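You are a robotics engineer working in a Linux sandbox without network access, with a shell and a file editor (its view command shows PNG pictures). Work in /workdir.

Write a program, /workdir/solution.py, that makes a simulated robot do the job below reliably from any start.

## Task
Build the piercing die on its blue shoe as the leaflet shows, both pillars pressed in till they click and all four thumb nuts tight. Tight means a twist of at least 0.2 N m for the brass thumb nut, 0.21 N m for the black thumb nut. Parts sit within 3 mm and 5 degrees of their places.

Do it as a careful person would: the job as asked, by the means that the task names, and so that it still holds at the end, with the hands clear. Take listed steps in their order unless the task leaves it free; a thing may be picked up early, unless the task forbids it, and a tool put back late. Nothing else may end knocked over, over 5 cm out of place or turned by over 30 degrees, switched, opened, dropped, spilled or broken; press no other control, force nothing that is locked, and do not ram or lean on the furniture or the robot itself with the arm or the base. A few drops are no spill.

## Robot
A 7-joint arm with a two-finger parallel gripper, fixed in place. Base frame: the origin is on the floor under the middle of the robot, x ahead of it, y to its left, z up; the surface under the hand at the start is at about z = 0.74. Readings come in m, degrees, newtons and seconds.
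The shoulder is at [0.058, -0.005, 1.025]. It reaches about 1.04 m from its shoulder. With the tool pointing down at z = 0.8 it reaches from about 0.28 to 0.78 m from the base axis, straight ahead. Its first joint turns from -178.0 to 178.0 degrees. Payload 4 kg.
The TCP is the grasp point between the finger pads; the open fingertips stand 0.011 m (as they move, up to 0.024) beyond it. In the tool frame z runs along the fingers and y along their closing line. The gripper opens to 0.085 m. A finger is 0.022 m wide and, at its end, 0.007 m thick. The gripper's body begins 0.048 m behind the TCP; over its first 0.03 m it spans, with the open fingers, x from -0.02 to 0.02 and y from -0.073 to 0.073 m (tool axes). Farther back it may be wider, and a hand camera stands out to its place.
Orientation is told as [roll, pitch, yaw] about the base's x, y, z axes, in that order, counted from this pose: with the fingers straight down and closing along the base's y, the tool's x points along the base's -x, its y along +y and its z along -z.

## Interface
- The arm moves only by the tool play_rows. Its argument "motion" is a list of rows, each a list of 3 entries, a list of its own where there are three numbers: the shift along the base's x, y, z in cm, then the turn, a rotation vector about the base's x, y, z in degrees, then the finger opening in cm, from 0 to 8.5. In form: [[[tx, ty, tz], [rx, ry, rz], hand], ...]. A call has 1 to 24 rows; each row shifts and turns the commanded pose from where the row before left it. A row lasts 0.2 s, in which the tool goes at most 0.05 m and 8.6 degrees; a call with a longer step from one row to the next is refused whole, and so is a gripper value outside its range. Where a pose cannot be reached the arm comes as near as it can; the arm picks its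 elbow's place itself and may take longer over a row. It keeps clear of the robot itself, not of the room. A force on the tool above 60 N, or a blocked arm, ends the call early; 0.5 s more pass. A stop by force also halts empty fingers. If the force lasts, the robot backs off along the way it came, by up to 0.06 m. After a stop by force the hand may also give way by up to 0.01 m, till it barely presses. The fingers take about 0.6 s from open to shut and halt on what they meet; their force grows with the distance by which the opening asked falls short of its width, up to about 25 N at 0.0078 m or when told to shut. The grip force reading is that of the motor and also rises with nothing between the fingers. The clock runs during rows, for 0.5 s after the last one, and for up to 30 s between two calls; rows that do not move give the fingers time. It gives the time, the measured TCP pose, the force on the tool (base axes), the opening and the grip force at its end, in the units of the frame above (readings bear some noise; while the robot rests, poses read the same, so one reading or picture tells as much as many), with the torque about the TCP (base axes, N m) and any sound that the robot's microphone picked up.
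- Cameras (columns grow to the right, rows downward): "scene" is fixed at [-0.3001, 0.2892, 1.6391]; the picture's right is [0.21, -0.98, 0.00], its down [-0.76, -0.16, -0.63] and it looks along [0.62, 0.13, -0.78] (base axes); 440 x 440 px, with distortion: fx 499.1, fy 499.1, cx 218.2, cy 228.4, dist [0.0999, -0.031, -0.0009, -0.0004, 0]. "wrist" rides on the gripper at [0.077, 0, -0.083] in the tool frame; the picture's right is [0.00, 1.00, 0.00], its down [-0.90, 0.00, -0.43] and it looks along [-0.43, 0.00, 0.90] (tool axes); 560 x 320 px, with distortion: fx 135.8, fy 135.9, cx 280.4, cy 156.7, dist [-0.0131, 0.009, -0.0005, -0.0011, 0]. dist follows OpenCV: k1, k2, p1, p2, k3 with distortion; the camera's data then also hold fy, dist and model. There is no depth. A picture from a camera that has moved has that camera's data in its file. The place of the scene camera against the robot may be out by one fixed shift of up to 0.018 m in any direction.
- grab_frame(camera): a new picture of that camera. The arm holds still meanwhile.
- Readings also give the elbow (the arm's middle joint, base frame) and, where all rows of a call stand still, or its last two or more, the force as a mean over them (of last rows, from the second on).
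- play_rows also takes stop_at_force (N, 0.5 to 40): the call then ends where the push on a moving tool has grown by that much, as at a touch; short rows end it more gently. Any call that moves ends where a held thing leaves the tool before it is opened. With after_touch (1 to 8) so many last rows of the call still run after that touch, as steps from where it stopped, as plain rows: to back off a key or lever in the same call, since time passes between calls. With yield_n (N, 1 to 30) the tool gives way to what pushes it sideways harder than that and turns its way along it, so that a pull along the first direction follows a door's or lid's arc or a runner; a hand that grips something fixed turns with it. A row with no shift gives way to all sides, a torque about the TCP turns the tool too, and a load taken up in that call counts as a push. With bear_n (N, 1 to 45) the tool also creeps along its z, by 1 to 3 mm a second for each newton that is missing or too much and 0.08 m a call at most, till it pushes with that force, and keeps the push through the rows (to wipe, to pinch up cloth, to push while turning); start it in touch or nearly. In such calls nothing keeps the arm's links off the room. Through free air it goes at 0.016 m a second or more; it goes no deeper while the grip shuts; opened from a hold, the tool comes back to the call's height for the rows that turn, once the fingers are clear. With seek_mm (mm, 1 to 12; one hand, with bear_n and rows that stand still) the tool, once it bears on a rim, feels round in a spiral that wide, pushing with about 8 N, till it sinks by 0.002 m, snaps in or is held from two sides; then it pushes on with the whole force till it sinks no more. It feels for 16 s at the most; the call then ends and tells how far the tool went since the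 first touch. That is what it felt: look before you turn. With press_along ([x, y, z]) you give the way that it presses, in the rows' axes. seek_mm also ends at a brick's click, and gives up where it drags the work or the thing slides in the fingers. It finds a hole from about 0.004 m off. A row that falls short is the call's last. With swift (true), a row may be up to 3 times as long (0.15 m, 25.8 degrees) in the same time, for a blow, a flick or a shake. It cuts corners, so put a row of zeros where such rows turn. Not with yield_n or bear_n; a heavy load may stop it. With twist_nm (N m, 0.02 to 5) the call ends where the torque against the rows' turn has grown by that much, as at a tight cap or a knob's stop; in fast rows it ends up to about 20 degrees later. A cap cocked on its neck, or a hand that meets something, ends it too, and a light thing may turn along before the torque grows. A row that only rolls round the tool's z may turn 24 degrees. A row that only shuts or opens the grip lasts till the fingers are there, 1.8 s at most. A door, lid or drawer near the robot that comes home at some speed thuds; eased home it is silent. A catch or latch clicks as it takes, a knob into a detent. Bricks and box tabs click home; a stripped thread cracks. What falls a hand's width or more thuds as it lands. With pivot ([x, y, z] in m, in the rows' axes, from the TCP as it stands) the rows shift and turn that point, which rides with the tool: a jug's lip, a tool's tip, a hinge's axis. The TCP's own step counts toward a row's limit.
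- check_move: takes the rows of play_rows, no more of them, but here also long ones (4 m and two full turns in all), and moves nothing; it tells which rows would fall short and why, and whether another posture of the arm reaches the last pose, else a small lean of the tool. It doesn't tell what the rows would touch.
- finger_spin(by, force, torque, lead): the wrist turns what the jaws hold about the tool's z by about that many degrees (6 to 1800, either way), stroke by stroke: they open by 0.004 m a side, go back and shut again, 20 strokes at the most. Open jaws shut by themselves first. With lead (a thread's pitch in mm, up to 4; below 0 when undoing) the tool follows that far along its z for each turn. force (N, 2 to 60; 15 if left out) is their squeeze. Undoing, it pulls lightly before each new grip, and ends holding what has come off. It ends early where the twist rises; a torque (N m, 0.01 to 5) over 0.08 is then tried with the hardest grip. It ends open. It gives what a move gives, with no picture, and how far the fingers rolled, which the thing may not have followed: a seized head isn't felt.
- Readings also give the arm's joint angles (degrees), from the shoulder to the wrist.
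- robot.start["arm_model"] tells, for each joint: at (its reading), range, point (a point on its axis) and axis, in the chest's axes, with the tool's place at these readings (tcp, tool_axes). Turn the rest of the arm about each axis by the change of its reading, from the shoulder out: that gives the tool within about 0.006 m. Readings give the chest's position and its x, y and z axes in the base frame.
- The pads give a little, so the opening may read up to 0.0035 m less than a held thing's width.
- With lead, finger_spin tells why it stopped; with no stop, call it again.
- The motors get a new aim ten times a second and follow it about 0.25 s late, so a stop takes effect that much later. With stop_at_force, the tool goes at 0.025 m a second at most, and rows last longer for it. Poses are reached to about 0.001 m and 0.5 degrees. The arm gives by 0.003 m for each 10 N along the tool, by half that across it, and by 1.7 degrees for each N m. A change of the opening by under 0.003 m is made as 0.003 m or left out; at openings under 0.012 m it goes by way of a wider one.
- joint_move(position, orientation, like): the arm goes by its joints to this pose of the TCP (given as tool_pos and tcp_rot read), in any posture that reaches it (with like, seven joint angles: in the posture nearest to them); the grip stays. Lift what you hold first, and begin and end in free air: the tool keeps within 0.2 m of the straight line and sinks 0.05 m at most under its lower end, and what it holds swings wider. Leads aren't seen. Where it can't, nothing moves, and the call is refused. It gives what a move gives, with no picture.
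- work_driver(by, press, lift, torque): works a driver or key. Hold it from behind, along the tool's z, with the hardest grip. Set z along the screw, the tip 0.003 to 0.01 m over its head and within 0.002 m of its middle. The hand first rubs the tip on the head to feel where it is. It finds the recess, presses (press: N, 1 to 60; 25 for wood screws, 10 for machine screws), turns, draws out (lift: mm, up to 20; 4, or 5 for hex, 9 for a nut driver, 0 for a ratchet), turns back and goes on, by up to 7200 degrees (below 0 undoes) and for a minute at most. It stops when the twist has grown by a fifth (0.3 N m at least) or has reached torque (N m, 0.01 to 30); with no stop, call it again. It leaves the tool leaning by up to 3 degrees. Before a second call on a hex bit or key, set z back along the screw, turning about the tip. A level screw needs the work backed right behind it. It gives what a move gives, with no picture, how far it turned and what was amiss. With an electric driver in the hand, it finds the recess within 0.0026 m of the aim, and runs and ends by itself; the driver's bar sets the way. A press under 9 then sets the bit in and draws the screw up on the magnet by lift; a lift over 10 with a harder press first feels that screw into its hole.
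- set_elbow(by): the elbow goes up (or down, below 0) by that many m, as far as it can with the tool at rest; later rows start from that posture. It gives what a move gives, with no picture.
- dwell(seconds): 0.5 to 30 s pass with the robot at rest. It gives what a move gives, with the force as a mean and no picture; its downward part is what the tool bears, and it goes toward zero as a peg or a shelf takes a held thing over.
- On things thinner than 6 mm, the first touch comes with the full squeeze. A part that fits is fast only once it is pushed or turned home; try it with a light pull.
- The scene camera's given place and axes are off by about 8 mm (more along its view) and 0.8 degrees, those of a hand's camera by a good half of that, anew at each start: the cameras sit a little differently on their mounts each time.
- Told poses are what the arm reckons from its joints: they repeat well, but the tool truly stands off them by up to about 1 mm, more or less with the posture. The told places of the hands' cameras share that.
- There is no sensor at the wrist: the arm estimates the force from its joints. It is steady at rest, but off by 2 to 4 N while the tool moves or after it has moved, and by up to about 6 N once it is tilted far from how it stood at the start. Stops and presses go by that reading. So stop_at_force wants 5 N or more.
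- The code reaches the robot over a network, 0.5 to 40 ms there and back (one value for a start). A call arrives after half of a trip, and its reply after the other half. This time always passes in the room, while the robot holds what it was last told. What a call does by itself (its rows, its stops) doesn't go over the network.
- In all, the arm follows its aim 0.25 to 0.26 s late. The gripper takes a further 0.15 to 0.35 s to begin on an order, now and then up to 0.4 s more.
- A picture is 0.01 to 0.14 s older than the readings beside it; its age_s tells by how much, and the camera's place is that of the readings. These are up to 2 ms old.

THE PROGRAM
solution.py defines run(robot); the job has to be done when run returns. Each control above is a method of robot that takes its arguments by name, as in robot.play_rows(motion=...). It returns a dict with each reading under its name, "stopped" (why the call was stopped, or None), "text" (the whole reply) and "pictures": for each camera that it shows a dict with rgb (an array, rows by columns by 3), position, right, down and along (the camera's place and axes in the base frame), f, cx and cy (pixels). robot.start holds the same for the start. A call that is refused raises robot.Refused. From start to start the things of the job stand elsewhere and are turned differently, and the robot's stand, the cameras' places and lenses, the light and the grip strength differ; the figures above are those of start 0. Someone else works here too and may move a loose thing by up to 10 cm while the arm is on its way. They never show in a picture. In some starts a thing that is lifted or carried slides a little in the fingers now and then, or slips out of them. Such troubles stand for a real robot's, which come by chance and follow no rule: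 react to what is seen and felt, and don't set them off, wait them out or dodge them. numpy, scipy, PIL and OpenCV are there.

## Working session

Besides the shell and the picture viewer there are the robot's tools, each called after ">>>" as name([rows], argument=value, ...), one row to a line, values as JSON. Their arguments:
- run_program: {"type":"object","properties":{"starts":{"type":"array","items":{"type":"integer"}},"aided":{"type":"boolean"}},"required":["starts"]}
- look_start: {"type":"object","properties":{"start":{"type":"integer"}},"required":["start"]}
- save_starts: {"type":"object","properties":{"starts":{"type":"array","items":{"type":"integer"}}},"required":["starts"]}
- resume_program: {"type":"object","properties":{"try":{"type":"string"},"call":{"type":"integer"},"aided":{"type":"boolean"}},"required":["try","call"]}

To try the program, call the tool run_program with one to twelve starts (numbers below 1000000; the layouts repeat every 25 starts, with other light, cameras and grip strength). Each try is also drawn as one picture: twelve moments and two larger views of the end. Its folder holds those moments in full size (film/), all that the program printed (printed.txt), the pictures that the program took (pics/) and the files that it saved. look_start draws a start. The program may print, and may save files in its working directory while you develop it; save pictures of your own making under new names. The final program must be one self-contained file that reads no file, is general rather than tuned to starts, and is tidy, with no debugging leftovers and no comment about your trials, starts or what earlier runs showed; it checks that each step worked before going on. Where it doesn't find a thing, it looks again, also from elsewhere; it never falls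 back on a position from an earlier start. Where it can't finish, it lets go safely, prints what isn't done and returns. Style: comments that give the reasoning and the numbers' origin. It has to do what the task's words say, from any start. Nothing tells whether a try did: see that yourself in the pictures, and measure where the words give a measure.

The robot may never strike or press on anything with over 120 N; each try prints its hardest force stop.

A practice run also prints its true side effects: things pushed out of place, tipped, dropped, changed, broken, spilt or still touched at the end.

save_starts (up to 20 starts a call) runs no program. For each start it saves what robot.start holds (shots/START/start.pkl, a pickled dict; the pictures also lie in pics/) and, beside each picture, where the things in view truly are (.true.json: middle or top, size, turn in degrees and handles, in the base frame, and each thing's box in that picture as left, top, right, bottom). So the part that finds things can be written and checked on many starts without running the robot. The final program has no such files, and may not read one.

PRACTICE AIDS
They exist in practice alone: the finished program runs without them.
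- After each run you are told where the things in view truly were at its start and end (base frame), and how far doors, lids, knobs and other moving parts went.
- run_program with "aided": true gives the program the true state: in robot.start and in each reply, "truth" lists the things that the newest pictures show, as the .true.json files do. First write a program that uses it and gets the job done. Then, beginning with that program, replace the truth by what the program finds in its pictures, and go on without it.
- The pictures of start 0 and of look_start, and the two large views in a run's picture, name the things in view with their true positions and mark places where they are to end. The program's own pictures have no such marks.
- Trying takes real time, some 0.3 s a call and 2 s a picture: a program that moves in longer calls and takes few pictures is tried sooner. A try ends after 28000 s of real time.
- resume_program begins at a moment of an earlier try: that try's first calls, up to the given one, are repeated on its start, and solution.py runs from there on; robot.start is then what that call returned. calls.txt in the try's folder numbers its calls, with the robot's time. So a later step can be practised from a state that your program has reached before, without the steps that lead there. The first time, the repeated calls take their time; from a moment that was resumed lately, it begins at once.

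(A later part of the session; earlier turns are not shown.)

```bash
cd /workdir/dev; cat src/e_fit.py src/f_find.py
```

```text
# ---------------------------------------------------------------------------------------------
# Fitting shapes to the edges in pictures
# ---------------------------------------------------------------------------------------------

NO_SHIFT = np.zeros((1, 3))


class Edges:
    """The edges of a thing in one view, each paired with the nearest step in colour."""

    def __init__(self, view, thing, radius, others=()):
        self.view = view
        eye = view.camera.p
        points, tangents, visible = thing.shape.outline(thing.pose.inv()(eye)[None])
        points, tangents = points[0, visible[0]], tangents[visible[0]]
        world = thing.pose(points)
        pixels = view.project(world)
        along = view.project(thing.pose(points + 0.1 * MM * tangents)) - pixels
        # An edge that points at the camera has no direction in the picture.
        keep = view.sees(pixels) & (np.linalg.norm(along, axis=1) * view.pixel_size(thing.middle) > 0.03 * MM)
        for other in others:
            if other is not thing and keep.any():
                keep &= ~other.hides(eye, world + unit(eye - world) * MM)
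        self.expected = int(keep.sum())
        points, pixels, normals = points[keep], pixels[keep], unit(along[keep])[:, ::-1] * [1, -1]
        offsets, found = self.steps(view, pixels, normals, radius)
        self.points, self.normals = points[found], normals[found]
        self.pixels = (pixels + offsets[:, None] * normals)[found]

    @staticmethod
    def steps(view, pixels, normals, radius):
        """How far along each normal the colour changes fastest, and whether that is a clear step."""
        if not len(pixels):
            return np.zeros(0), np.zeros(0, bool)
        s = np.arange(-radius - 1, radius + 1.01, 0.25)
        profile = view.sample(pixels[:, None] + s[:, None] * normals[:, None], how=cv2.INTER_CUBIC)
        slope = cv2.GaussianBlur(np.linalg.norm(profile[:, 4:] - profile[:, :-4], axis=2), (5, 1), 1.2)
        s = s[3:-3]
        before, here, after = slope[:, :-2], slope[:, 1:-1], slope[:, 2:]
        peaks = np.where((here >= before) & (here > after), here * np.exp(-0.5 * (s / radius) ** 2), 0)
        best = np.arange(len(pixels)), peaks.argmax(1)
        a, b, c = before[best], here[best], after[best]
        offsets = s[best[1]] + 0.25 * np.clip((a - c) / (2 * (a - 2 * b + c) - 1e-9), -1, 1)
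        # The grain of the wood changes a pixel by up to about 6 % from its neighbour.
        return offsets, (peaks[best] > 0) & (b > 3 + 0.08 * profile.mean((1, 2)))

    def misses(self, pose):
        """In pixels, across the edges."""
        return np.sum((self.view.project(pose(self.points)) - self.pixels) * self.normals, 1)


def evidence(view, thing, shifts, others):
    """For each shift of the thing, sums and counts over its edge points in sight: how well they lie
    on steps in colour that run their way, and how much of its colour is just inside and just
    outside of its outline."""
    eye, own = view.camera.p, thing.pose.inv()(view.camera.p)
    points, tangents, visible = thing.shape.outline(own[None])
    points, tangents = points[0, visible[0]], tangents[visible[0]]
    keep = np.ones(len(points), bool)
    for other in others:
        keep &= ~other.hides(eye, thing.pose(points + unit(own - points) * 2 * MM))
    points, tangents = points[keep], tangents[keep]
    tx, ty = unit(view.project(thing.pose(points + 0.1 * MM * tangents)) - view.project(thing.pose(points))).T
    pixels = view.project(thing.pose(points) + shifts[:, None])
    xx, xy, yy = np.moveaxis(view.sample(pixels, view.slopes), -1, 0)
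    across = np.sqrt(np.maximum((ty * ty - tx * tx) * (xx - yy) - 4 * tx * ty * xy, 0))
    seen = view.sees(pixels)
    sums = [(np.sum(seen * across / (across + 0.1), 1), seen.sum(1))]
    if thing.shape.colour not in view.layers:
        return np.array(sums + [np.zeros_like(sums[0])] * 2)
    aside = unit(np.cross(tangents, own - points)) * 1.5 * view.pixel_size(thing.middle)
    beside = np.stack([points + aside, points - aside])
    covered = thing.shape.blocks(own, own + 3 * (beside - own), 0.0)
    on_outline = covered[0] != covered[1]
    for side in (covered & on_outline, ~covered & on_outline):
        values = view.sample(view.project(thing.pose(beside[side]) + shifts[:, None]), view.layers[thing.shape.colour])
        weights = seen[:, np.nonzero(side)[1]]
        sums.append((np.sum(values * weights, 1), weights.sum(1)))
    return np.array(sums)


def search(things, views, shifts, others=(), ground=None):
    """The best of the things (poses of one shape), each tried with all the shifts, and its score:
    about 0.6 for a thing that is there, under 0.3 for none. With a ground, they rest on it."""
    best = (things[0], -1.0)
    for thing in things if views else ():
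        moves = shifts if ground is None else ground.rest(thing, shifts)
        # What is hidden is worked out once, in the middle of the shifts.
        central = moves[np.linalg.norm(shifts, axis=1).argmin()]
        thing = Thing(thing.shape, thing.pose.shifted(central))
        sums, counts = np.sum([evidence(view, thing, moves - central, others) for view in views], 0).swapaxes(0, 1)
        edge, within, without = sums / (counts + 0.1 * counts.max(1, keepdims=True) + 3)
        scores = 0.7 * edge + 0.3 * (within - without) if counts[1].any() else edge
        if scores.max() > best[1]:
            best = (Thing(thing.shape, thing.pose.shifted(moves[scores.argmax()] - central)), scores.max())
    return best


def lattice(reach, step, heights=(0.0,)):
    """Level shifts within reach."""
    steps = np.arange(-round(reach / step), round(reach / step) + 1) * step
    shifts = box_corners(steps, steps, heights)
    return shifts[np.hypot(shifts[:, 0], shifts[:, 1]) < reach + step / 2]


def solve(misses, slack, start, radius):
    """Robust least squares for a step whose parts are expected to be within slack (0: fixed)."""
    free = slack > 0

    def spread(x):
        step = np.zeros(len(slack))
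        step[free] = x * slack[free]
        return step

    def residuals(x):
        scaled = misses(spread(x)) / (radius / 5)
        return np.r_[np.sign(scaled) * np.sqrt(np.log1p(scaled ** 2)), x]

    return spread(least_squares(residuals, start[free] / slack[free], max_nfev=12).x)


def slack_of(shift_mm, turn_degrees):
    return np.r_[np.broadcast_to(shift_mm, 3) * MM, np.radians(np.broadcast_to(turn_degrees, 3))]


def refine(thing, views, slack, others=(), radii=(3, 2, 1.5), axes=None):
    """Fits the thing's pose to the views; it may move by about slack in the given axes (its own by
    default). Returns the pose and the share of its edges that lie within 0.7 px of a step."""
    axes = axes or Pose(thing.middle, thing.pose.R)
    carried = axes.inv() @ thing.pose
    step, pose = np.zeros(6), thing.pose
    for radius in radii:
        edges = [Edges(view, Thing(thing.shape, pose), radius, [o for o in others if o is not thing])
                 for view in views]
        step = solve(lambda x: np.concatenate([e.misses(axes.nudged(x) @ carried) for e in edges]),
                     slack, step, radius)
        pose = axes.nudged(step) @ carried
    close = sum(np.sum(np.abs(e.misses(pose)) < 0.7) for e in edges)
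    return pose, close / max(sum(e.expected for e in edges), 8)


def calibrate(shoe, views):
    """Fits the shoe's place (its height is known) and the hand camera's mount together, and
    returns the mount. The mount turns with the hand and the shoe does not, so views from
    several sides tell the two apart."""
    def misses(x):
        shoe.pose = start.nudged(x[:6])
        for view in views:
            view.remount(x[6:])
        return np.concatenate([e.misses(shoe.pose) for e in edges])

    slack = np.r_[slack_of((20, 20, 0), (0, 0, 10)), slack_of(5, 1), 1, 1, 1]
    start, step = shoe.pose, np.r_[np.zeros(6), views[0].mount]
    # Until the mount is known, the shoe seems to be somewhere else in each view.
    seeming = [search([shoe], [view], lattice(0.024, 0.002, np.arange(-4, 5) * 0.003))[0] for view in views]
    edges = [Edges(view, Thing(SHOE, refine(guess, [view], slack_of(4, 1))[0]), 1.5)
             for view, guess in zip(views, seeming)]
    for radius in (30, 8, 3, 1.5, 1.5):
        step = solve(misses, slack, step, radius)
        misses(step)
        if radius <= 3:
            edges = [Edges(view, shoe, 1.5) for view in views]
    return step[6:]
# ---------------------------------------------------------------------------------------------
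# Finding things
# ---------------------------------------------------------------------------------------------

TABLE_TOP = 0.74  # about; the touch on the shoe tells it exactly
SHOE_RISE = 0.034  # of the shoe's top over the table: a 12 mm board and the 22 mm shoe


def spot_shoe(view, grid, count=1):
    """The best places for a blue slab of the shoe's size on something that is not blue, with
    scores up to 1.3. Which way round it lies is left open."""
    def paint(x, y):
        slab, near, far = (inside(x, y, 0.25, 0.11, margin) for margin in (0, 0.008, 0.03))
        return (mean_over(inside(x, y, 0.24, 0.08)) + 0.3 * mean_over(slab)
                - 0.3 * mean_over(near & ~slab) - 1.5 * mean_over(far & ~near))
    blue, seen = grid.warp(view, ramp(blueness(view.rgb), -0.04, 0.04), TABLE_TOP + SHOE_RISE)
    return best_matches(grid, TABLE_TOP + SHOE_RISE, blue * seen, paint, 0.18, np.arange(0, 180, 4), count)


def fit_shoe(view, rough):
    """The shoe in a view from above, or None. The yellow stripe tells its front from its back."""
    tries = [Thing(SHOE, rough @ level((0, 0, 0), yaw + flip)) for yaw in np.arange(-6, 7, 1.5) for flip in (0, 180)]
    shoe, _ = search(tries, [view], lattice(0.024, 0.002, (-0.006, 0, 0.006)))
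    shoe.pose, share = refine(shoe, [view], slack_of((5, 5, 5), (0, 0, 3)))
    front, back = (np.median(blueness(view.sample(view.project(shoe.pose(box_corners(
        np.linspace(-0.1, 0.1, 21), [y], [0])))))) for y in (-0.0483, 0.0483))
    return shoe if share > 0.6 and front < -0.1 and back > 0 else None


def tint_of_wood(shoe, views):
    """The tint of the board, from a band round the shoe."""
    grid = Grid(shoe.pose, (0.17, 0.09), 0.003)
    band = ~inside(*np.moveaxis(grid.local, -1, 0), 0.25, 0.11, 0.01)
    return np.median([grid.fuse(views, [view.tint[..., i] for view in views], shoe.pose.p[2] - 0.022)[band]
                      for i in range(3)], 1)


class Ground:
    """A map of the heights that things can rest on."""

    def __init__(self, frame, table_top, things):
        self.grid = Grid(frame, (0.7, 0.5), MM)
        self.heights = np.full(self.grid.local.shape[:2], table_top, np.float32)
        solids = [(thing.pose.p[2] + solid[6], thing, solid) for thing in things for solid in thing.shape.solids]
        for top, thing, solid in sorted(solids, key=lambda entry: entry[0]):
            cells = self.cells(thing.pose(rim_of(solid, 0))).astype(np.int32)
            cv2.fillConvexPoly(self.heights, cv2.convexHull(cells), float(top))

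    def cells(self, points):
        local = (points - self.grid.frame.p) @ self.grid.frame.R[:, :2]
        return np.clip(np.round((local + self.grid.half) / MM), 0, np.array(self.heights.shape[::-1]) - 1).astype(int)

    def under(self, points):
        cells = self.cells(points)
        return self.heights[cells[..., 1], cells[..., 0]]

    def bears(self, thing):
        """Whether an upright thing is well supported: a round one has no step near it, and a plate
        has the ground close under the middle half of its length."""
        shape = thing.shape
        foot = rim_of(shape.solids[0], 0) * (1.25 if shape.round else 0.5)
        return np.abs(self.under(thing.pose(foot)) - thing.pose.p[2]).max() < 2 * MM

    def rest(self, thing, shifts):
        """The shifts with the rise or fall that puts the thing on the ground."""
        points = thing.pose(thing.shape.corners) + shifts[:, None]
        return shifts + (self.under(points) - points[..., 2]).max(1)[:, None] * UP


def best_views(views, point, count):
    """The nearest views that show the point."""
    showing = [view for view in views if view.sees(view.project(point))]
    return sorted(showing, key=lambda view: np.linalg.norm(view.camera.p - point))[:count]


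def find_board(shoe, views):
    """The board is the largest patch of its own tint; the shoe lies square on it."""
    z, grid = shoe.pose.p[2] - 0.022, Grid(shoe.pose, (0.55, 0.33), 0.002)
    wood = np.uint8(grid.fuse(views, [view.layers["board"] for view in views], z) > 0.5)
    _, labels, stats, _ = cv2.connectedComponentsWithStats(cv2.morphologyEx(wood, cv2.MORPH_OPEN, np.ones((5, 5))))
    cells = np.argwhere(labels == 1 + stats[1:, cv2.CC_STAT_AREA].argmax())[:, ::-1]
    rough = Thing(BOARD, Pose(grid.at((cells.min(0) + cells.max(0)) / 2, z), shoe.pose.R))
    board, _ = search([rough], views, lattice(0.02, 0.002), [shoe])
    return Thing(BOARD, refine(board, views, slack_of((3, 3, 0), (0, 0, 1)), [shoe])[0])


def find_leaflet(shoe, views):
    """The leaflet's foot is a long straight step from bare table to pale paper behind the shoe.
    If none shows, the hand keeps off all of the space behind the shoe."""
    def paint(x, y):
        return mean_over(inside(x, y - 0.007, 0.43, 0.014)) - mean_over(inside(x, y + 0.007, 0.43, 0.014))
    z, grid = shoe.pose.p[2] - SHOE_RISE, Grid(shoe.pose @ level((0, 0.21, 0)), (0.36, 0.11), 0.003)
    paper = grid.fuse(views, [view.layers["grey"] + view.layers["blue"] for view in views], z)
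    foot, score = best_matches(grid, z, paper, paint, 0.23, np.arange(-20, 21))[0]
    if score < 0.4:
        foot = (shoe.pose @ level((0, 0.15, 0))).at_height(z)
    return Thing(LEAFLET, foot @ Pose(R=turn([1, 0, 0], -30)))


def alike_in_colour(a, b):
    return a.colour == b.colour or {a.colour, b.colour} == {"grey", "black"}


def spot(shape, views, grid, z, count, lying=False, known=()):
    """Places where a patch of the shape's colour, as large as its first solid, stands out from
    its surroundings. Known things of that colour, and the leaflet, are blanked out first."""
    _, _, hx, hy, radius, low, high = shape.solids[0]
    length, width = (high - low, 2 * radius) if lying else (2 * (hx + radius), 2 * (hy + radius))
    disc = shape.round and not lying

    def paint(x, y):
        body, near, far = (np.hypot(x, y) < radius + margin if disc else inside(x, y, length, width, margin)
                           for margin in (0, 0.003, 0.011))
        return mean_over(body) - 0.7 * mean_over(far & ~near)
    alike = [thing for thing in known if alike_in_colour(thing.shape, shape) or thing.shape is LEAFLET]
    layer = grid.fuse(views, [view.layers[shape.colour] * view.clear_of(alike) for view in views], z)
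    # Off the board, cloths and the floor make patches far wider than the shape.
    wide = cv2.getStructuringElement(cv2.MORPH_ELLIPSE, (2 * int((width / 2 + 0.015) / grid.cell) + 1,) * 2)
    layer -= cv2.morphologyEx(layer, cv2.MORPH_OPEN, wide) * ~inside(*np.moveaxis(grid.local, -1, 0), *BOARD.size[:2], 0.01)
    matches = best_matches(grid, z, layer, paint, np.hypot(length, width) / 2 + 0.015,
                           [0] if disc else np.arange(0, 180, 4), count)
    return [pose for pose, score in matches if score > 0.2]


def find_rack(board, shoe, views):
    grid = Grid(board.pose, (0.42, 0.2), 0.002)
    for rough in spot(RACK, views, grid, board.pose.p[2] + RACK.size[2], 3):
        near = best_views(views, rough.p, 3)
        rack, score = search([Thing(RACK, rough @ level((0, 0, 0), yaw)) for yaw in np.arange(-4.5, 5, 1.5)],
                             near, lattice(0.014, 0.002), [shoe])
        if score > 0.25:
            return Thing(RACK, refine(rack, near, slack_of((3, 3, 0), (0, 0, 2)), [shoe])[0])
    raise Trouble("the rack is not to be seen")


def placed(part, centre, R):
    """The part turned by R, with the middle of its first solid at centre."""
    return Thing(part, Pose(centre - R[:, 2] * (part.foot + part.top) / 2, R))


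def leanings(tilts, step):
    """Rotations that lean the z axis by each of the tilts, in directions about step degrees apart."""
    return [turn(bearing(way), tilt) for tilt in tilts
            for way in np.linspace(0, 360, max(1, round(360 * np.sin(np.radians(tilt)) / step)), endpoint=False)]


def stances(part, rough, tipped):
    """The ways a part may lie at a rough place: flat on its foot or, if tipped, any other way too."""
    if not part.round:
        # A plate can hang over the board's 12 mm edge by an end or by a side.
        leans = [(0, 0), (0, -9), (0, -5), (0, 5), (0, 9), (-18, 0), (18, 0)] if tipped else [(0, 0)]
        turns = [rough.R @ turn(UP, yaw) @ turn([0, 1, 0], pitch) @ turn([1, 0, 0], roll)
                 for yaw in np.arange(-4.5, 5, 1.5) for roll, pitch in leans]
    elif not tipped:
        turns = [np.eye(3)]
    elif part.size[2] < 0.03:
        turns = leanings(np.arange(0, 91 if part.reversible else 181, 15), 18)
    else:
        # A long part can only lie flat, or with one end on a step. The turns move its ends by 4 mm.
        turns = [np.eye(3)] + leanings((78, 90, 102), np.degrees(0.004 / part.radius))
    return [placed(part, rough.p, R) for R in turns]


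def overlap(a, b):
    """Whether two things would have to share more than the 2 mm by which a fit can be out."""
    if np.linalg.norm(a.middle - b.middle) > a.shape.radius + b.shape.radius:
        return False
    small, large = sorted((a, b), key=lambda thing: thing.shape.radius)
    return large.distance(np.vstack([small.pose(small.shape.skin), small.middle])).min() < -2 * MM


def top_shows(thing, views):
    """The share of a steel rod's top face that looks grey. Its flanks only mirror the wood."""
    face = thing.pose(rim_of(thing.shape.solids[0] * [1, 1, 1, 1, 0.5, 1, 1], thing.shape.top))
    shares = [view.sample(view.project(face), view.layers["grey"]).mean() for view in views]
    return np.mean(shares) if shares else 0.0


def in_the_rack(world, views):
    """The parts that may stand in the rack's holes, with scores. The rack may face either way."""
    def tried(rack):
        things = [Thing(part, rack @ level(np.array(place) * MM)) for part, place in RACK_PLACES]
        return [(thing, top_shows(thing, best_views(views, thing.middle, 2))) for thing in things]
    return max((tried(world.rack.pose @ level((0, 0, 0), yaw)) for yaw in (0, 180)),
               key=lambda found: sum(score for _, score in found))


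def on_the_ground(part, count, tipped, world, views):
    """Things that may be this part, with scores."""
    known = world.standing() + world.phantoms
    grid = Grid(world.board.pose, BOARD.high[:2] + world.margin, 0.002)
    z = world.board.pose.p[2] + (0.2 * part.width if tipped else 0.8 * part.top)
    long = part.round and part.size[2] > 0.03
    for rough in spot(part, views, grid, z, count + 3, tipped and long and part.top > 0.03, known):
        near = best_views(views, rough.p, 2 if tipped else 3)
        if near:
            shifts = lattice(0.016 if long else 0.008 if part.round else 0.012, MM if part.round and not tipped else 2 * MM)
            yield search(stances(part, rough, tipped), near, shifts, world.near(rough.p), world.ground)


def find_parts(wanted, world, views):
    """Looks for the wanted parts (a list, with repeats). Those that clearly stand in their usual
    way join the world's loose things; other likely ones are returned, the likeliest first. Plates
    go first, so that their holes are not taken for nuts."""
    wanted, doubtful = list(wanted), []

    def sift(found, least, accepted):
        for thing, score in sorted(found, key=lambda entry: -entry[1]):
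            if DEBUG > 1: print(least, thing.shape.name, round(score, 2), (world.shoe.pose.inv()(thing.middle) * 1000).round(), round(thing.pose.tilt))
            taken = world.loose + world.built + world.phantoms + doubtful
            if score > least and thing.shape in wanted and not any(overlap(thing, other) for other in taken):
                accepted.append(thing)
                if accepted is world.loose:
                    wanted.remove(thing.shape)

    def all_of(kind, tipped):
        return [found for part in dict.fromkeys(wanted) if part.round == kind and (tipped or part.stands)
                for found in on_the_ground(part, wanted.count(part), tipped, world, views)]

    sift(in_the_rack(world, views), 0.4, world.loose)
    for kind in (False, True):
        sift([found for found in all_of(kind, False) if world.ground.bears(found[0])], 0.47 if kind else 0.42, world.loose)
        sift(all_of(kind, True), 0.33, doubtful)
    return doubtful


def identify(parts, rough, world, views):
    """Which of the parts lies at about the rough thing's place, and how, from close views, with
    its score. A small tilt on level ground is an error of the fit, and is taken out."""
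    around, best = world.near(rough.middle, but=rough), (None, -1.0)
    place = level(rough.pose(UP * (rough.shape.foot + rough.shape.top) / 2), rough.pose.yaw)
    for part in parts:
        shifts = lattice(0.012 if part.size.max() > 0.03 else 0.006, 2 * MM)
        found = sorted((search([guess], views, shifts, around, world.ground) for guess in stances(part, place, True)),
                       key=lambda entry: -entry[1])
        for thing, _ in found[:5]:
            thing.pose, _ = refine(thing, views, slack_of(2, (8, 8, 0) if part.round else 4), around)
            score = search([thing], views, NO_SHIFT, around)[1]
            if score > best[1]:
                best = (thing, score)
    thing, score = best
    if thing.shape.reversible and thing.pose.tilt > 90:
        thing.pose = frames_of(thing)[1]
    upright = placed(thing.shape, thing.pose(UP * (thing.shape.foot + thing.shape.top) / 2),
                     swing(thing.pose.axis, UP) @ thing.pose.R)
    rise = world.ground.rest(upright, NO_SHIFT)[0]
    if thing.pose.tilt < (10 if thing.shape.round else 2) and abs(rise[2]) < 2 * MM:
        upright.pose = upright.pose.shifted(rise)
        thing.pose, _ = refine(upright, views, slack_of((2, 2, 0), (0, 0, 0 if thing.shape.round else 2)), around)
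    return thing, score


def seen_again(thing, world, view):
    """The thing's pose in a new view, or None if it is no longer at about its place."""
    part, around = thing.shape, world.near(thing.middle, but=thing)
    if not part.stands and thing.pose.tilt < 1:
        there = top_shows(thing, [view]) > 0.3
        return refine(thing, [view], slack_of((0.7, 0.7, 0), 0), around, radii=(2, 1.5))[0] if there else None
    spins = [0] if part.round else np.arange(-3, 4, 1.5)
    tries = [Thing(part, thing.pose @ level((0, 0, 0), yaw)) for yaw in spins]
    found, score = search(tries, [view], lattice(0.008, MM), around)
    if DEBUG: print('again', part.name, round(score, 2), ((found.middle - thing.middle) * 1000).round(1))
    slack = slack_of((2, 2, 0), (0, 0, 0 if part.round else 2))
    return refine(found, [view], slack, around, (2, 1.5), level(found.middle))[0] if score > 0.4 else None
```

```bash
cd /workdir/dev; cat src/g_world.py src/h_plan.py src/i_scout.py
```

```text
# ---------------------------------------------------------------------------------------------
# The workplace, and the room that the hand needs in it
# ---------------------------------------------------------------------------------------------


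def block_between(x, y, z):
    return np.array([np.mean(x), np.mean(y), np.ptp(x) / 2, np.ptp(y) / 2, 0.0, *z])


@functools.lru_cache(maxsize=None)
def hand_skin(width_mm):
    """Points on the hand (tool frame) at an opening, and the room to keep round each: little at
    the pads, whose place is known well, and more where the shape is only sketched."""
    pieces = [(block_between(x, side * np.array(y), z), spacing, room) for side in (1, -1)
              for (x, y, z), spacing, room in zip(finger_boxes(width_mm * MM), (4, 5, 7, 7, 7, 10), (1, 1.5, 2, 2, 2, 3))]
    pieces += [(rod(40, -135, -78), 12, 5), (rod(47, -360, -135), 20, 8),  # gripper's base, wrist
               (box(32, 60, -140, -78, x=-46), 10, 5),  # the box on the base's back
               (box(66, 36, -135, -74, x=70), 10, 5), (box(40, 94, -165, -125, x=60), 14, 6)]  # the cameras
    skins = [skin_points(solid, spacing * MM) for solid, spacing, _ in pieces]
    return np.vstack(skins), np.repeat([room * MM for _, _, room in pieces], [len(skin) for skin in skins])


def gap(points, room, things, enough):
    """The least distance between the points and the things, less the room; at most enough."""
    least = enough
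    for thing in things:
        near = np.sum((points - thing.middle) ** 2, 1) < (thing.shape.radius + enough + 0.008) ** 2
        if near.any():
            least = min(least, (thing.distance(points[near]) - room[near]).min())
    return least


def hand_at(tool, width, load=None):
    """Points on the hand and on its load (a thing in the tool's frame), and the room round each."""
    points, room = hand_skin(round(width / MM))
    if load is not None:
        points, room = np.vstack([points, load.pose(load.shape.skin)]), np.r_[room, 0 * load.shape.skin[:, 0]]
    return tool(points), room


def hand_gap(tool, width, things, enough, load=None):
    return gap(*hand_at(tool, width, load), things, enough)


def lowest(tool, width, load=None):
    return hand_at(tool, width, load)[0][:, 2].min()


def drawn_in(pose):
    """The pose, moved towards or away from the shoulder until the wrist can get there."""
    wrist = wrist_of(pose)
    out = np.hypot(*wrist[:2])
    low, high = (np.sqrt(max(reach ** 2 - wrist[2] ** 2, 0.15 ** 2)) for reach in WRIST_REACH)
    return pose.shifted(bearing(heading(wrist)) * (np.clip(out, low, high) - out))


class World:
    """What is known of the things on the table."""

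    def __init__(self, shoe):
        self.shoe = shoe
        self.table = Thing(TABLE, shoe.pose.raised(-SHOE_RISE))
        self.board = self.rack = self.leaflet = self.ground = None
        self.built, self.loose = [], []
        self.phantoms = []  # things that seemed to be there until they were seen from close by
        self.margin = 0.07  # how far off the board parts are looked for

    def standing(self):
        return [thing for thing in (self.shoe, self.rack, self.leaflet) if thing] + self.built + self.loose

    def near(self, point, but=None):
        return [thing for thing in self.standing() if thing is not but and thing.distance(point) < 0.1]

    def obstacles(self, but=None):
        return [thing for thing in [self.table, self.board] + self.standing() if thing and thing is not but]

    def map_ground(self):
        self.ground = Ground(self.board.pose, self.table.pose.p[2], [self.board, self.shoe, self.rack] + self.built)

    def route(self, start, end, width, load=None):
        """Poses up, across and down again. The way across is as low as leaves 15 mm round the hand
        and its load, but over the tallest loose part (55 mm), wherever that has been put."""
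        things, step = self.obstacles(), 0.025 if load else 0.04
        floor = self.shoe.pose.p[2] + 0.043
        least = max(max(pose.p[2] + max(floor - lowest(pose, width, load), 0) for pose in (start, end)), start.p[2])
        best = (-np.inf, None, None)
        for z in least + np.arange(0, 0.22, 0.015):
            first = drawn_in(start.at_height(z))
            across = [drawn_in(pose) for pose in sweep(first, end.at_height(z), step)]
            room = min(hand_gap(pose, width, things, 0.015, load)
                       for a, b in zip([first] + across, across) for pose in line(a, b, 0.02))
            best = max(best, (room, first, across), key=lambda entry: entry[0])
            if room >= 0.015:
                break
        # A row of rest keeps the arm, which follows 0.25 s late, from cutting a corner.
        up, across, down = line(start, best[1], step), best[2], line(best[2][-1], end, step)
        return up + up[-1:] + across + across[-1:] * bool(down) + down

    def free_spots(self, but=None):
        """Places on the board with 5 cm of room all round, those in easy reach and near but first."""
        spots = self.board.pose(box_corners(np.arange(-0.36, 0.37, 0.02), np.arange(-0.14, 0.15, 0.02), [0]))
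        room = np.min([thing.distance(spots + 0.01 * UP) for thing in self.standing() if thing is not but], 0)
        out = np.hypot(*(spots - SHOULDER)[:, :2].T)
        cost = 3 * np.maximum(np.abs(out - 0.48) - 0.07, 0) - 4 * np.minimum(room, 0.08)
        if but is not None:
            cost += 0.3 * np.linalg.norm(spots - but.middle, axis=1)
        chosen = []
        for i in np.argsort(cost):
            if room[i] > 0.035 and all(np.linalg.norm(spots[i] - other) > 0.07 for other in chosen):
                chosen.append(spots[i])
        return chosen[:4]
# ---------------------------------------------------------------------------------------------
# Choosing grasps and views. Each choice has a cost; 1 is about as bad as a lean of 30 degrees.
# ---------------------------------------------------------------------------------------------

MOST_LEAN = 62.0  # beyond this the gripper's base meets the board before the fingers do


class Seat:
    """A part's place on the shoe, and the height over it at which the part begins to go in."""

    def __init__(self, part, place, height, entry):
        self.part, self.entry = part, entry * MM
        self.local = level(np.r_[place, height] * MM)


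@dataclasses.dataclass
class Stop:
    """A pose of the tool at which the fingers open or shut, and how wide they are when open."""
    cost: float
    tool: Pose = None
    opening: float = 0.0
    hold: Pose = None  # the tool in the part's frame


@functools.lru_cache(maxsize=None)
def holds_of(part):
    """The ways to take a part as (cost, tool pose in the part's frame), cheapest first. The fingers
    close along the part's y; turns about its z are tried later."""
    tip, holds = fingertip(part.width), []
    if part.round:
        # The middle of the pinch lies `down` from the top, `back` from the fingertips and `aside`
        # from the middle of the 22 mm wide pads.
        half = part.depth / 2
        pinches = [(0.0, half, half), (0.6, half, np.clip(half - 1.5 * MM, 3 * MM, 6 * MM))]
        if part is PILLAR:
            pinches.append((0.3, 0.05, 5 * MM))
        for (cost, down, back), aside, lean in itertools.product(pinches, (0, 4, -4, 7, -7), range(-170, 181, 10)):
            holds.append((cost + abs(aside) / 7 + abs(lean) / 30, tool_pose(UP * (part.top - down), 0, lean)
                          @ Pose((-aside * MM, 0, back - tip))))
    else:
        for along, less, lean in itertools.product(range(-56, 57, 7), (0, 3 * MM), range(-30, 31, 10)):
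            # A leaning pad dips its corner, so it grips that much higher.
            z = part.top - part.depth + less + 0.011 * abs(np.sin(np.radians(lean)))
            hold = tool_pose((along * MM, 0, z), 0, lean) @ Pose((0, 0, -tip))
            holds.append((2 * droop(part, hold) + 200 * less + abs(lean) / 20, hold))
    return sorted(holds, key=lambda entry: entry[0])


def droop(part, hold):
    """The twist that a plate's weight puts on the pads, as a share of what they safely bear:
    0.15 N m, which is the 0.55 kg die block taken 28 mm from its middle."""
    volume = np.prod(part.solids[0, 2:4]) * part.top
    return 0.0 if part.round else abs(hold((0, 0, fingertip(part.width)))[0]) * volume / (0.028 * 0.064 * 0.022 * 0.016)


def spins_of(part):
    return [level((0, 0, 0), yaw) for yaw in range(0, 360, 15 if part.round else 180)]


def best_stop(options, part, others, limit, rise, target=None):
    """The cheapest of the options (cost, tool pose, hold) that costs less than limit. The arm must
    reach it, and rise above it, and the fingers need room both open and shut. They open widely
    round a target, which they have to find, and only a little to let go."""
    ranked = []
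    for cost, tool, hold in options:
        lean = angle_between(tool.axis, -UP)
        if lean <= MOST_LEAN and cost + lean / 60 < limit:
            ranked.append((cost + lean / 60 + max(strain(tool), strain(tool.raised(rise))), tool, hold))
    best = Stop(limit)
    for cost, tool, hold in sorted(ranked, key=lambda entry: entry[0]):
        if cost >= best.cost:
            break
        if hand_gap(tool, part.width, others, MM) < 0:
            continue
        for more, extra in ((0.014, 0.0), (0.007, 0.8)) if target else ((0.008, 0.0), (0.005, 0.5)):
            opening = part.width + more
            if hand_gap(tool, opening, others + [target] * bool(target), MM) >= 0:
                # Room at the sides counts; heights are known better, so they are let off 3 mm.
                room = hand_gap(tool.raised(3 * MM), opening, others, 4 * MM)
                total = cost + extra + 2 * (1 - room / (4 * MM))
                if total < best.cost:
                    best = Stop(total, tool, opening, hold)
    return best if best.tool else None


def frames_of(thing):
    """The thing's pose with its y axis level, if it is round; both ways up, if its ends are alike."""
    part, pose = thing.shape, thing.pose
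    if not part.round:
        return [pose]
    frames = [pose] + [pose @ Pose(UP * part.top, turn([0, 1, 0], 180))] * part.reversible
    return [Pose(frame.p, turn(UP, heading(frame.axis)) @ turn([0, 1, 0], frame.tilt)) for frame in frames]


def plan_carry(thing, world, ends, rise, shunned=()):
    """The cheapest pair of stops to take the thing and to leave it, or None. ends(hold) gives the
    options for leaving it. Grasps close to the shunned ones, which have failed, cost more."""
    part, others = thing.shape, world.obstacles(but=thing)
    best, limit = None, 14.0
    for cost, hold in holds_of(part):
        if cost >= limit:
            break
        if droop(part, hold) > 1:
            continue
        picks = [(frame @ spin @ hold) for frame in frames_of(thing) for spin in spins_of(part)]
        options = [(sum(tool.angle_to(other) < 20 for other in shunned), tool, hold) for tool in picks]
        pick = best_stop(options, part, others, limit - cost, 0.04, thing)
        put = pick and best_stop(ends(hold), part, others, limit - cost - pick.cost, rise)
        if put:
            best, limit = (pick, put), cost + pick.cost + put.cost
    return best


def at_seat(seat, world):
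    """The options for leaving a part at its seat. A nut is screwed on, so its axis must be the
    tool's. The other round parts slide home by themselves, so they can be let go early; a die
    button has to be, as it ends flush with the block."""
    part, pose = seat.part, world.shoe.pose @ seat.local
    if part in TIGHT:
        early = [seat.entry - 2 * MM]
    else:
        early = np.array((9.5, 11.5) if part is BUTTON else (0.5, 2, 4) if part.round else (0,)) * MM

    def ends(hold):
        if part in TIGHT and (angle_between(hold.axis, -UP) > 1 or abs(hold.p[0]) > MM):
            return []
        stops = [(rise, pose.raised(rise) @ spin @ hold) for rise in early for spin in spins_of(part)]
        # A nut's first stroke should be long, so it starts with the wrist wound back.
        return [(150 * (rise - early[0]) + (part in TIGHT) * (WRIST_RANGE - wrist_angle(tool)) / 100, tool, hold)
                for rise, tool in stops]
    return ends


def set_aside(thing, world):
    """The options for leaving a thing on a free spot of the board, to take it anew from there. It
    rights itself from a little over half the tilt at which it would topple. Failing that, it is
    turned as far as the hand can, or laid down again across the arm's reach."""
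    part, spots = thing.shape, world.free_spots(but=thing)
    tilt = min(frame.tilt for frame in frames_of(thing))
    safe = 0.55 * np.degrees(np.arctan2(part.solids[-1, 4], part.middle[2]))
    tilts = [(0.0, 0.0), (0.8, safe / 2), (1.6, safe)][:3 if part.round else 1] if part.stands else []
    tilts += [(5 + t / 45, t) for t in (45, 60, 75, 90) if t < tilt - 40 or t == 90 and tilt > 70]

    def ends(hold):
        options = []
        for (cost, t), (rank, spot), yaw in itertools.product(tilts, enumerate(spots), range(0, 360, 30)):
            across = heading(spot - SHOULDER) + 90
            if t == 90 and yaw % 180:
                continue
            pose = Pose(spot, turn(UP, across + yaw) @ turn([0, 1, 0], np.copysign(t, hold.axis[0])))
            pose = pose.raised(spot[2] - pose(part.corners)[:, 2].min())
            if part.round or all(gap(pose(part.corners), 0 * part.corners[:, 0], [other], 0.02) >= 0.02
                                 for other in world.standing() if other is not thing):
                options.append((cost + 0.2 * rank, pose @ hold, hold))
        return options
    return ends


def plan_drag(thing, world):
    """Stops to slide a plate, taken by an end, to where the fingers have room at its middle."""
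    part, others = thing.shape, world.obstacles(but=thing)
    standing, rim = [other for other in world.standing() if other is not thing], thing.pose(part.corners)
    options = [(cost, thing.pose @ spin @ hold, hold) for cost, hold in holds_of(part) for spin in spins_of(part)]
    pick = best_stop(options, part, others, np.inf, 0.04, thing)
    if pick is None:
        return None
    slides = []
    for shift in (bearing(way) * far for way in range(0, 360, 20) for far in (0.015, 0.03)):
        gaps = [gap(rim + t * shift, 0 * rim[:, 0], standing, 0.025) for t in (0, 0.3, 0.6, 1)]
        if np.all(np.diff(gaps) > -0.3 * MM) and world.board.distance(thing.middle + shift - UP * part.middle[2]) < MM:
            slides.append((10 * np.linalg.norm(shift) + 200 * (0.025 - gaps[-1]), pick.tool.shifted(shift), pick.hold))
    put = best_stop(slides, part, others, np.inf, 0.04)
    return put and (pick, put)


def viewpoints(point, height, things, yaws, floor, aheads=(CAMERA_AT[0],)):
    """Tool poses, cheapest first, that put the point `height` in front of the camera and `ahead`
    to the camera's side of the tool's axis, with all of the hand above floor. The first yaw is the
    preferred one."""
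    ranked = []
    for (i, yaw), pitch, ahead in itertools.product(enumerate(yaws), (0, 15, -15, 30, -30), aheads):
        tool = tool_pose(point, yaw, pitch) @ Pose((-ahead, 0, -height - CAMERA_AT[2]))
        tool = tool.raised(max(floor - lowest(tool, FULL_OPEN), 0))
        ranked.append((strain(tool) + 0.1 * i + abs(pitch) / 30, tool))
    for cost, tool in sorted(ranked, key=lambda entry: entry[0]):
        if cost < np.inf and hand_gap(tool, FULL_OPEN, things, 0.02) > 0.015:
            yield tool


def about(yaw):
    return yaw + np.array([0, 15, -15, 30, -30, 60, -60])


def views_round(thing, world):
    """Three close poses that see the thing, unhidden, from directions as different as can be."""
    def merit(tool):
        """Up to 60 degrees apart is good; each cm of distance costs 3 degrees."""
        sight = tool(CAMERA_AT) - point
        return (min([60] + [angle_between(sight, other(CAMERA_AT) - point) for other in chosen])
                - 300 * np.linalg.norm(sight) - 10 * strain(tool) - 0.2 * angle_between(tool.axis, -UP))
    point, hiding, chosen = thing.middle, world.near(thing.middle, but=thing), []
    tools = [tool for tool in viewpoints(point, 0.15, world.obstacles(), range(0, 360, 30),
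                                         world.board.pose.p[2] + 0.035, (0.02, 0.077, 0.13))
             if not any(other.hides(tool(CAMERA_AT), point[None], 3 * MM)[0] for other in hiding)]
    for _ in range(3 if tools else 0):
        chosen.append(max(tools, key=merit))
    return sorted(chosen, key=wrist_angle)
# ---------------------------------------------------------------------------------------------
# Looking round
# ---------------------------------------------------------------------------------------------

# Eight views from 0.26 m cover the board; x and y in the shoe's frame.
SURVEY = np.array([(110, 120), (330, 120), (330, -125), (110, -125),
                   (-110, -125), (-330, -125), (-330, 120), (-110, 120)]) * MM


class Scout:
    """Takes the hand round the workplace, and keeps the world up to date."""

    def __init__(self, robot):
        self.robot, self.arm = robot, Arm(robot)
        self.mount, self.wood, self.world = np.zeros(9), None, None
        self.load = None  # the part in the fingers, as a thing in the tool's frame

    def look(self):
        picture = self.robot.grab_frame(camera="wrist")["pictures"]["wrist"]
        view = View(picture, self.arm.pose, self.arm.width, self.mount)
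        return view if self.wood is None else view.colours(self.wood)

    def go(self, tool, opening=None):
        """Travels to the pose; empty fingers go to the opening on the way."""
        width = self.arm.width
        if opening is not None:
            self.arm.opening, width = opening, max(width, opening)
        self.arm.follow(self.world.route(self.arm.aim, tool, width, self.load))

    def look_from(self, tools):
        """A view from the first of the poses, as a list that is empty if there is none."""
        for tool in tools:
            self.go(tool, FULL_OPEN)
            return [self.look()]
        return []

    def find_shoe(self):
        """Looks down on the likeliest blue slabs in the scene camera's picture, then all round the
        base. From 0.34 m the fingers stay above everything on the table, the leaflet too."""
        scene = View(self.robot.grab_frame(camera="scene")["pictures"]["scene"])
        places = [rough.p for rough, _ in spot_shoe(scene, Grid(level((0.35, 0, 0)), (0.6, 0.85), 0.005), 3)]
        places += [0.55 * bearing(way) + UP * (TABLE_TOP + SHOE_RISE) for way in (0, 30, 60, 90, -30, -60, -90)]
        for place in places:
            for tool in itertools.islice(viewpoints(place, 0.34, [], about(heading(place) + 180), TABLE_TOP + 0.28), 1):
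                self.arm.jump(tool)
                view = self.look()
                for rough, _ in spot_shoe(view, Grid(level(place), (0.3, 0.3), 0.003), 2):
                    shoe = fit_shoe(view, rough)
                    if shoe:
                        return shoe
        raise Trouble("the shoe is not to be seen")

    def touch(self, top, yaws, force=6.0):
        """Touches down on the point with the shut fingertips. Returns the height that it finds."""
        tools = [tool_pose(top + UP * fingertip(0), yaw) for yaw in yaws]
        others = [thing for thing in self.world.obstacles() if thing.distance(top) > 3 * MM]
        tool = min(tools, key=lambda tool: strain(tool) - 200 * hand_gap(tool.raised(3 * MM), 0, others, 5 * MM))
        self.go(tool.raised(0.025), 0.0)
        self.arm.lower(tool.p[2] - 0.025)
        # The arm gives under the push, so the height is read before it goes on.
        if force > 6:
            self.arm.lower(self.arm.pose.p[2] - 0.02, force, MM)
        z = self.arm.pose.p[2] - fingertip(0)
        self.arm.move(self.arm.aim.raised(0.03))
        return z

    def sweep_board(self, again=0):
        """Views that cover the board. A further round looks from between the places of the last,
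        with the hand turned. The fingers stay 3 cm over the pillars in the rack."""
        shoe, views = self.world.shoe.pose, []
        for place in SURVEY * (1, 1.25, 0.6)[again]:
            views += self.look_from(viewpoints(shoe(np.r_[place, -0.022]), 0.26, self.world.obstacles(),
                                               about(shoe.yaw - 90 + (0, 70, -70)[again]), shoe.p[2] + 0.143))
        return views

    def learn_the_workplace(self):
        shoe = self.find_shoe()
        shoe.pose = shoe.pose.at_height(TABLE_TOP + SHOE_RISE)
        self.world = world = World(shoe)
        outward = heading(shoe.pose.p - SHOULDER) + 180
        close = [view for yaw in (-120, -40, 40, 120) for view in self.look_from(
            viewpoints(shoe.pose.p, 0.17, [], about(outward + yaw), shoe.pose.p[2] + 0.06))]
        # The front of the shoe's middle is bare, and the fingers pass between the studs.
        shoe.pose = shoe.pose.at_height(self.touch(shoe.pose((0, -0.02, 0)), shoe.pose.yaw + np.array([0, 180])))
        world.table.pose = shoe.pose.raised(-SHOE_RISE)
        self.wood = tint_of_wood(shoe, close)
        world.leaflet = find_leaflet(shoe, [view.colours(self.wood) for view in close])
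        views = self.sweep_board()
        self.mount = calibrate(shoe, close + views)
        self.wood = tint_of_wood(shoe, views)
        for view in close + views:
            view.colours(self.wood)
        world.leaflet, world.board = find_leaflet(shoe, close), find_board(shoe, views)
        world.rack = find_rack(world.board, shoe, views)
        world.map_ground()
        self.sort_out(views)

    def missing(self):
        parts = [part for part, places, _, _ in STEPS for _ in places]
        for thing in self.world.built + self.world.loose:
            parts.remove(thing.shape)
        return parts

    def study(self, rough):
        """Looks closely, from three sides, at what may be a missing part. Notes and returns it."""
        world = self.world
        parts = [part for part in dict.fromkeys(self.missing())
                 if alike_in_colour(part, rough.shape) and part.round == rough.shape.round]
        if not parts or any(overlap(rough, other) for other in world.loose):
            return None
        views = [view for tool in views_round(rough, world) for view in self.look_from([tool])]
        thing, score = identify(parts, rough, world, views) if views else (None, 0.0)
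        if DEBUG: print('study', rough.shape.name, '->', thing and (thing.shape.name, round(score, 2), (world.shoe.pose.inv()(thing.middle) * 1000).round(1), round(thing.pose.tilt, 1), round(heading(thing.pose.axis) - world.shoe.pose.yaw)))
        if score < 0.4:
            world.phantoms.append(rough)
            return None
        world.loose.append(thing)
        return thing

    def sort_out(self, views):
        """Drops the loose things that the views no longer show, and looks for the missing ones."""
        world = self.world
        for thing in list(world.loose):
            near = best_views(views, thing.middle, 2)
            in_rack = not thing.shape.stands and thing.pose.tilt < 1
            if (top_shows(thing, near) if in_rack else
                    search([thing], near, lattice(0.002, MM), world.near(thing.middle, but=thing))[1]) < 0.38:
                world.loose.remove(thing)
        for rough in find_parts(self.missing(), world, views):
            self.study(rough)

    def look_for(self, part):
        """Searches the board, then more widely and from elsewhere, till one such part is known."""
        self.world.phantoms = []
        for again in range(3):
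            self.world.margin = 0.2 if again else 0.07
            self.sort_out(self.sweep_board(again))
            if any(thing.shape is part for thing in self.world.loose):
                return
        raise Lost(f"no {part.name} is to be seen")
```

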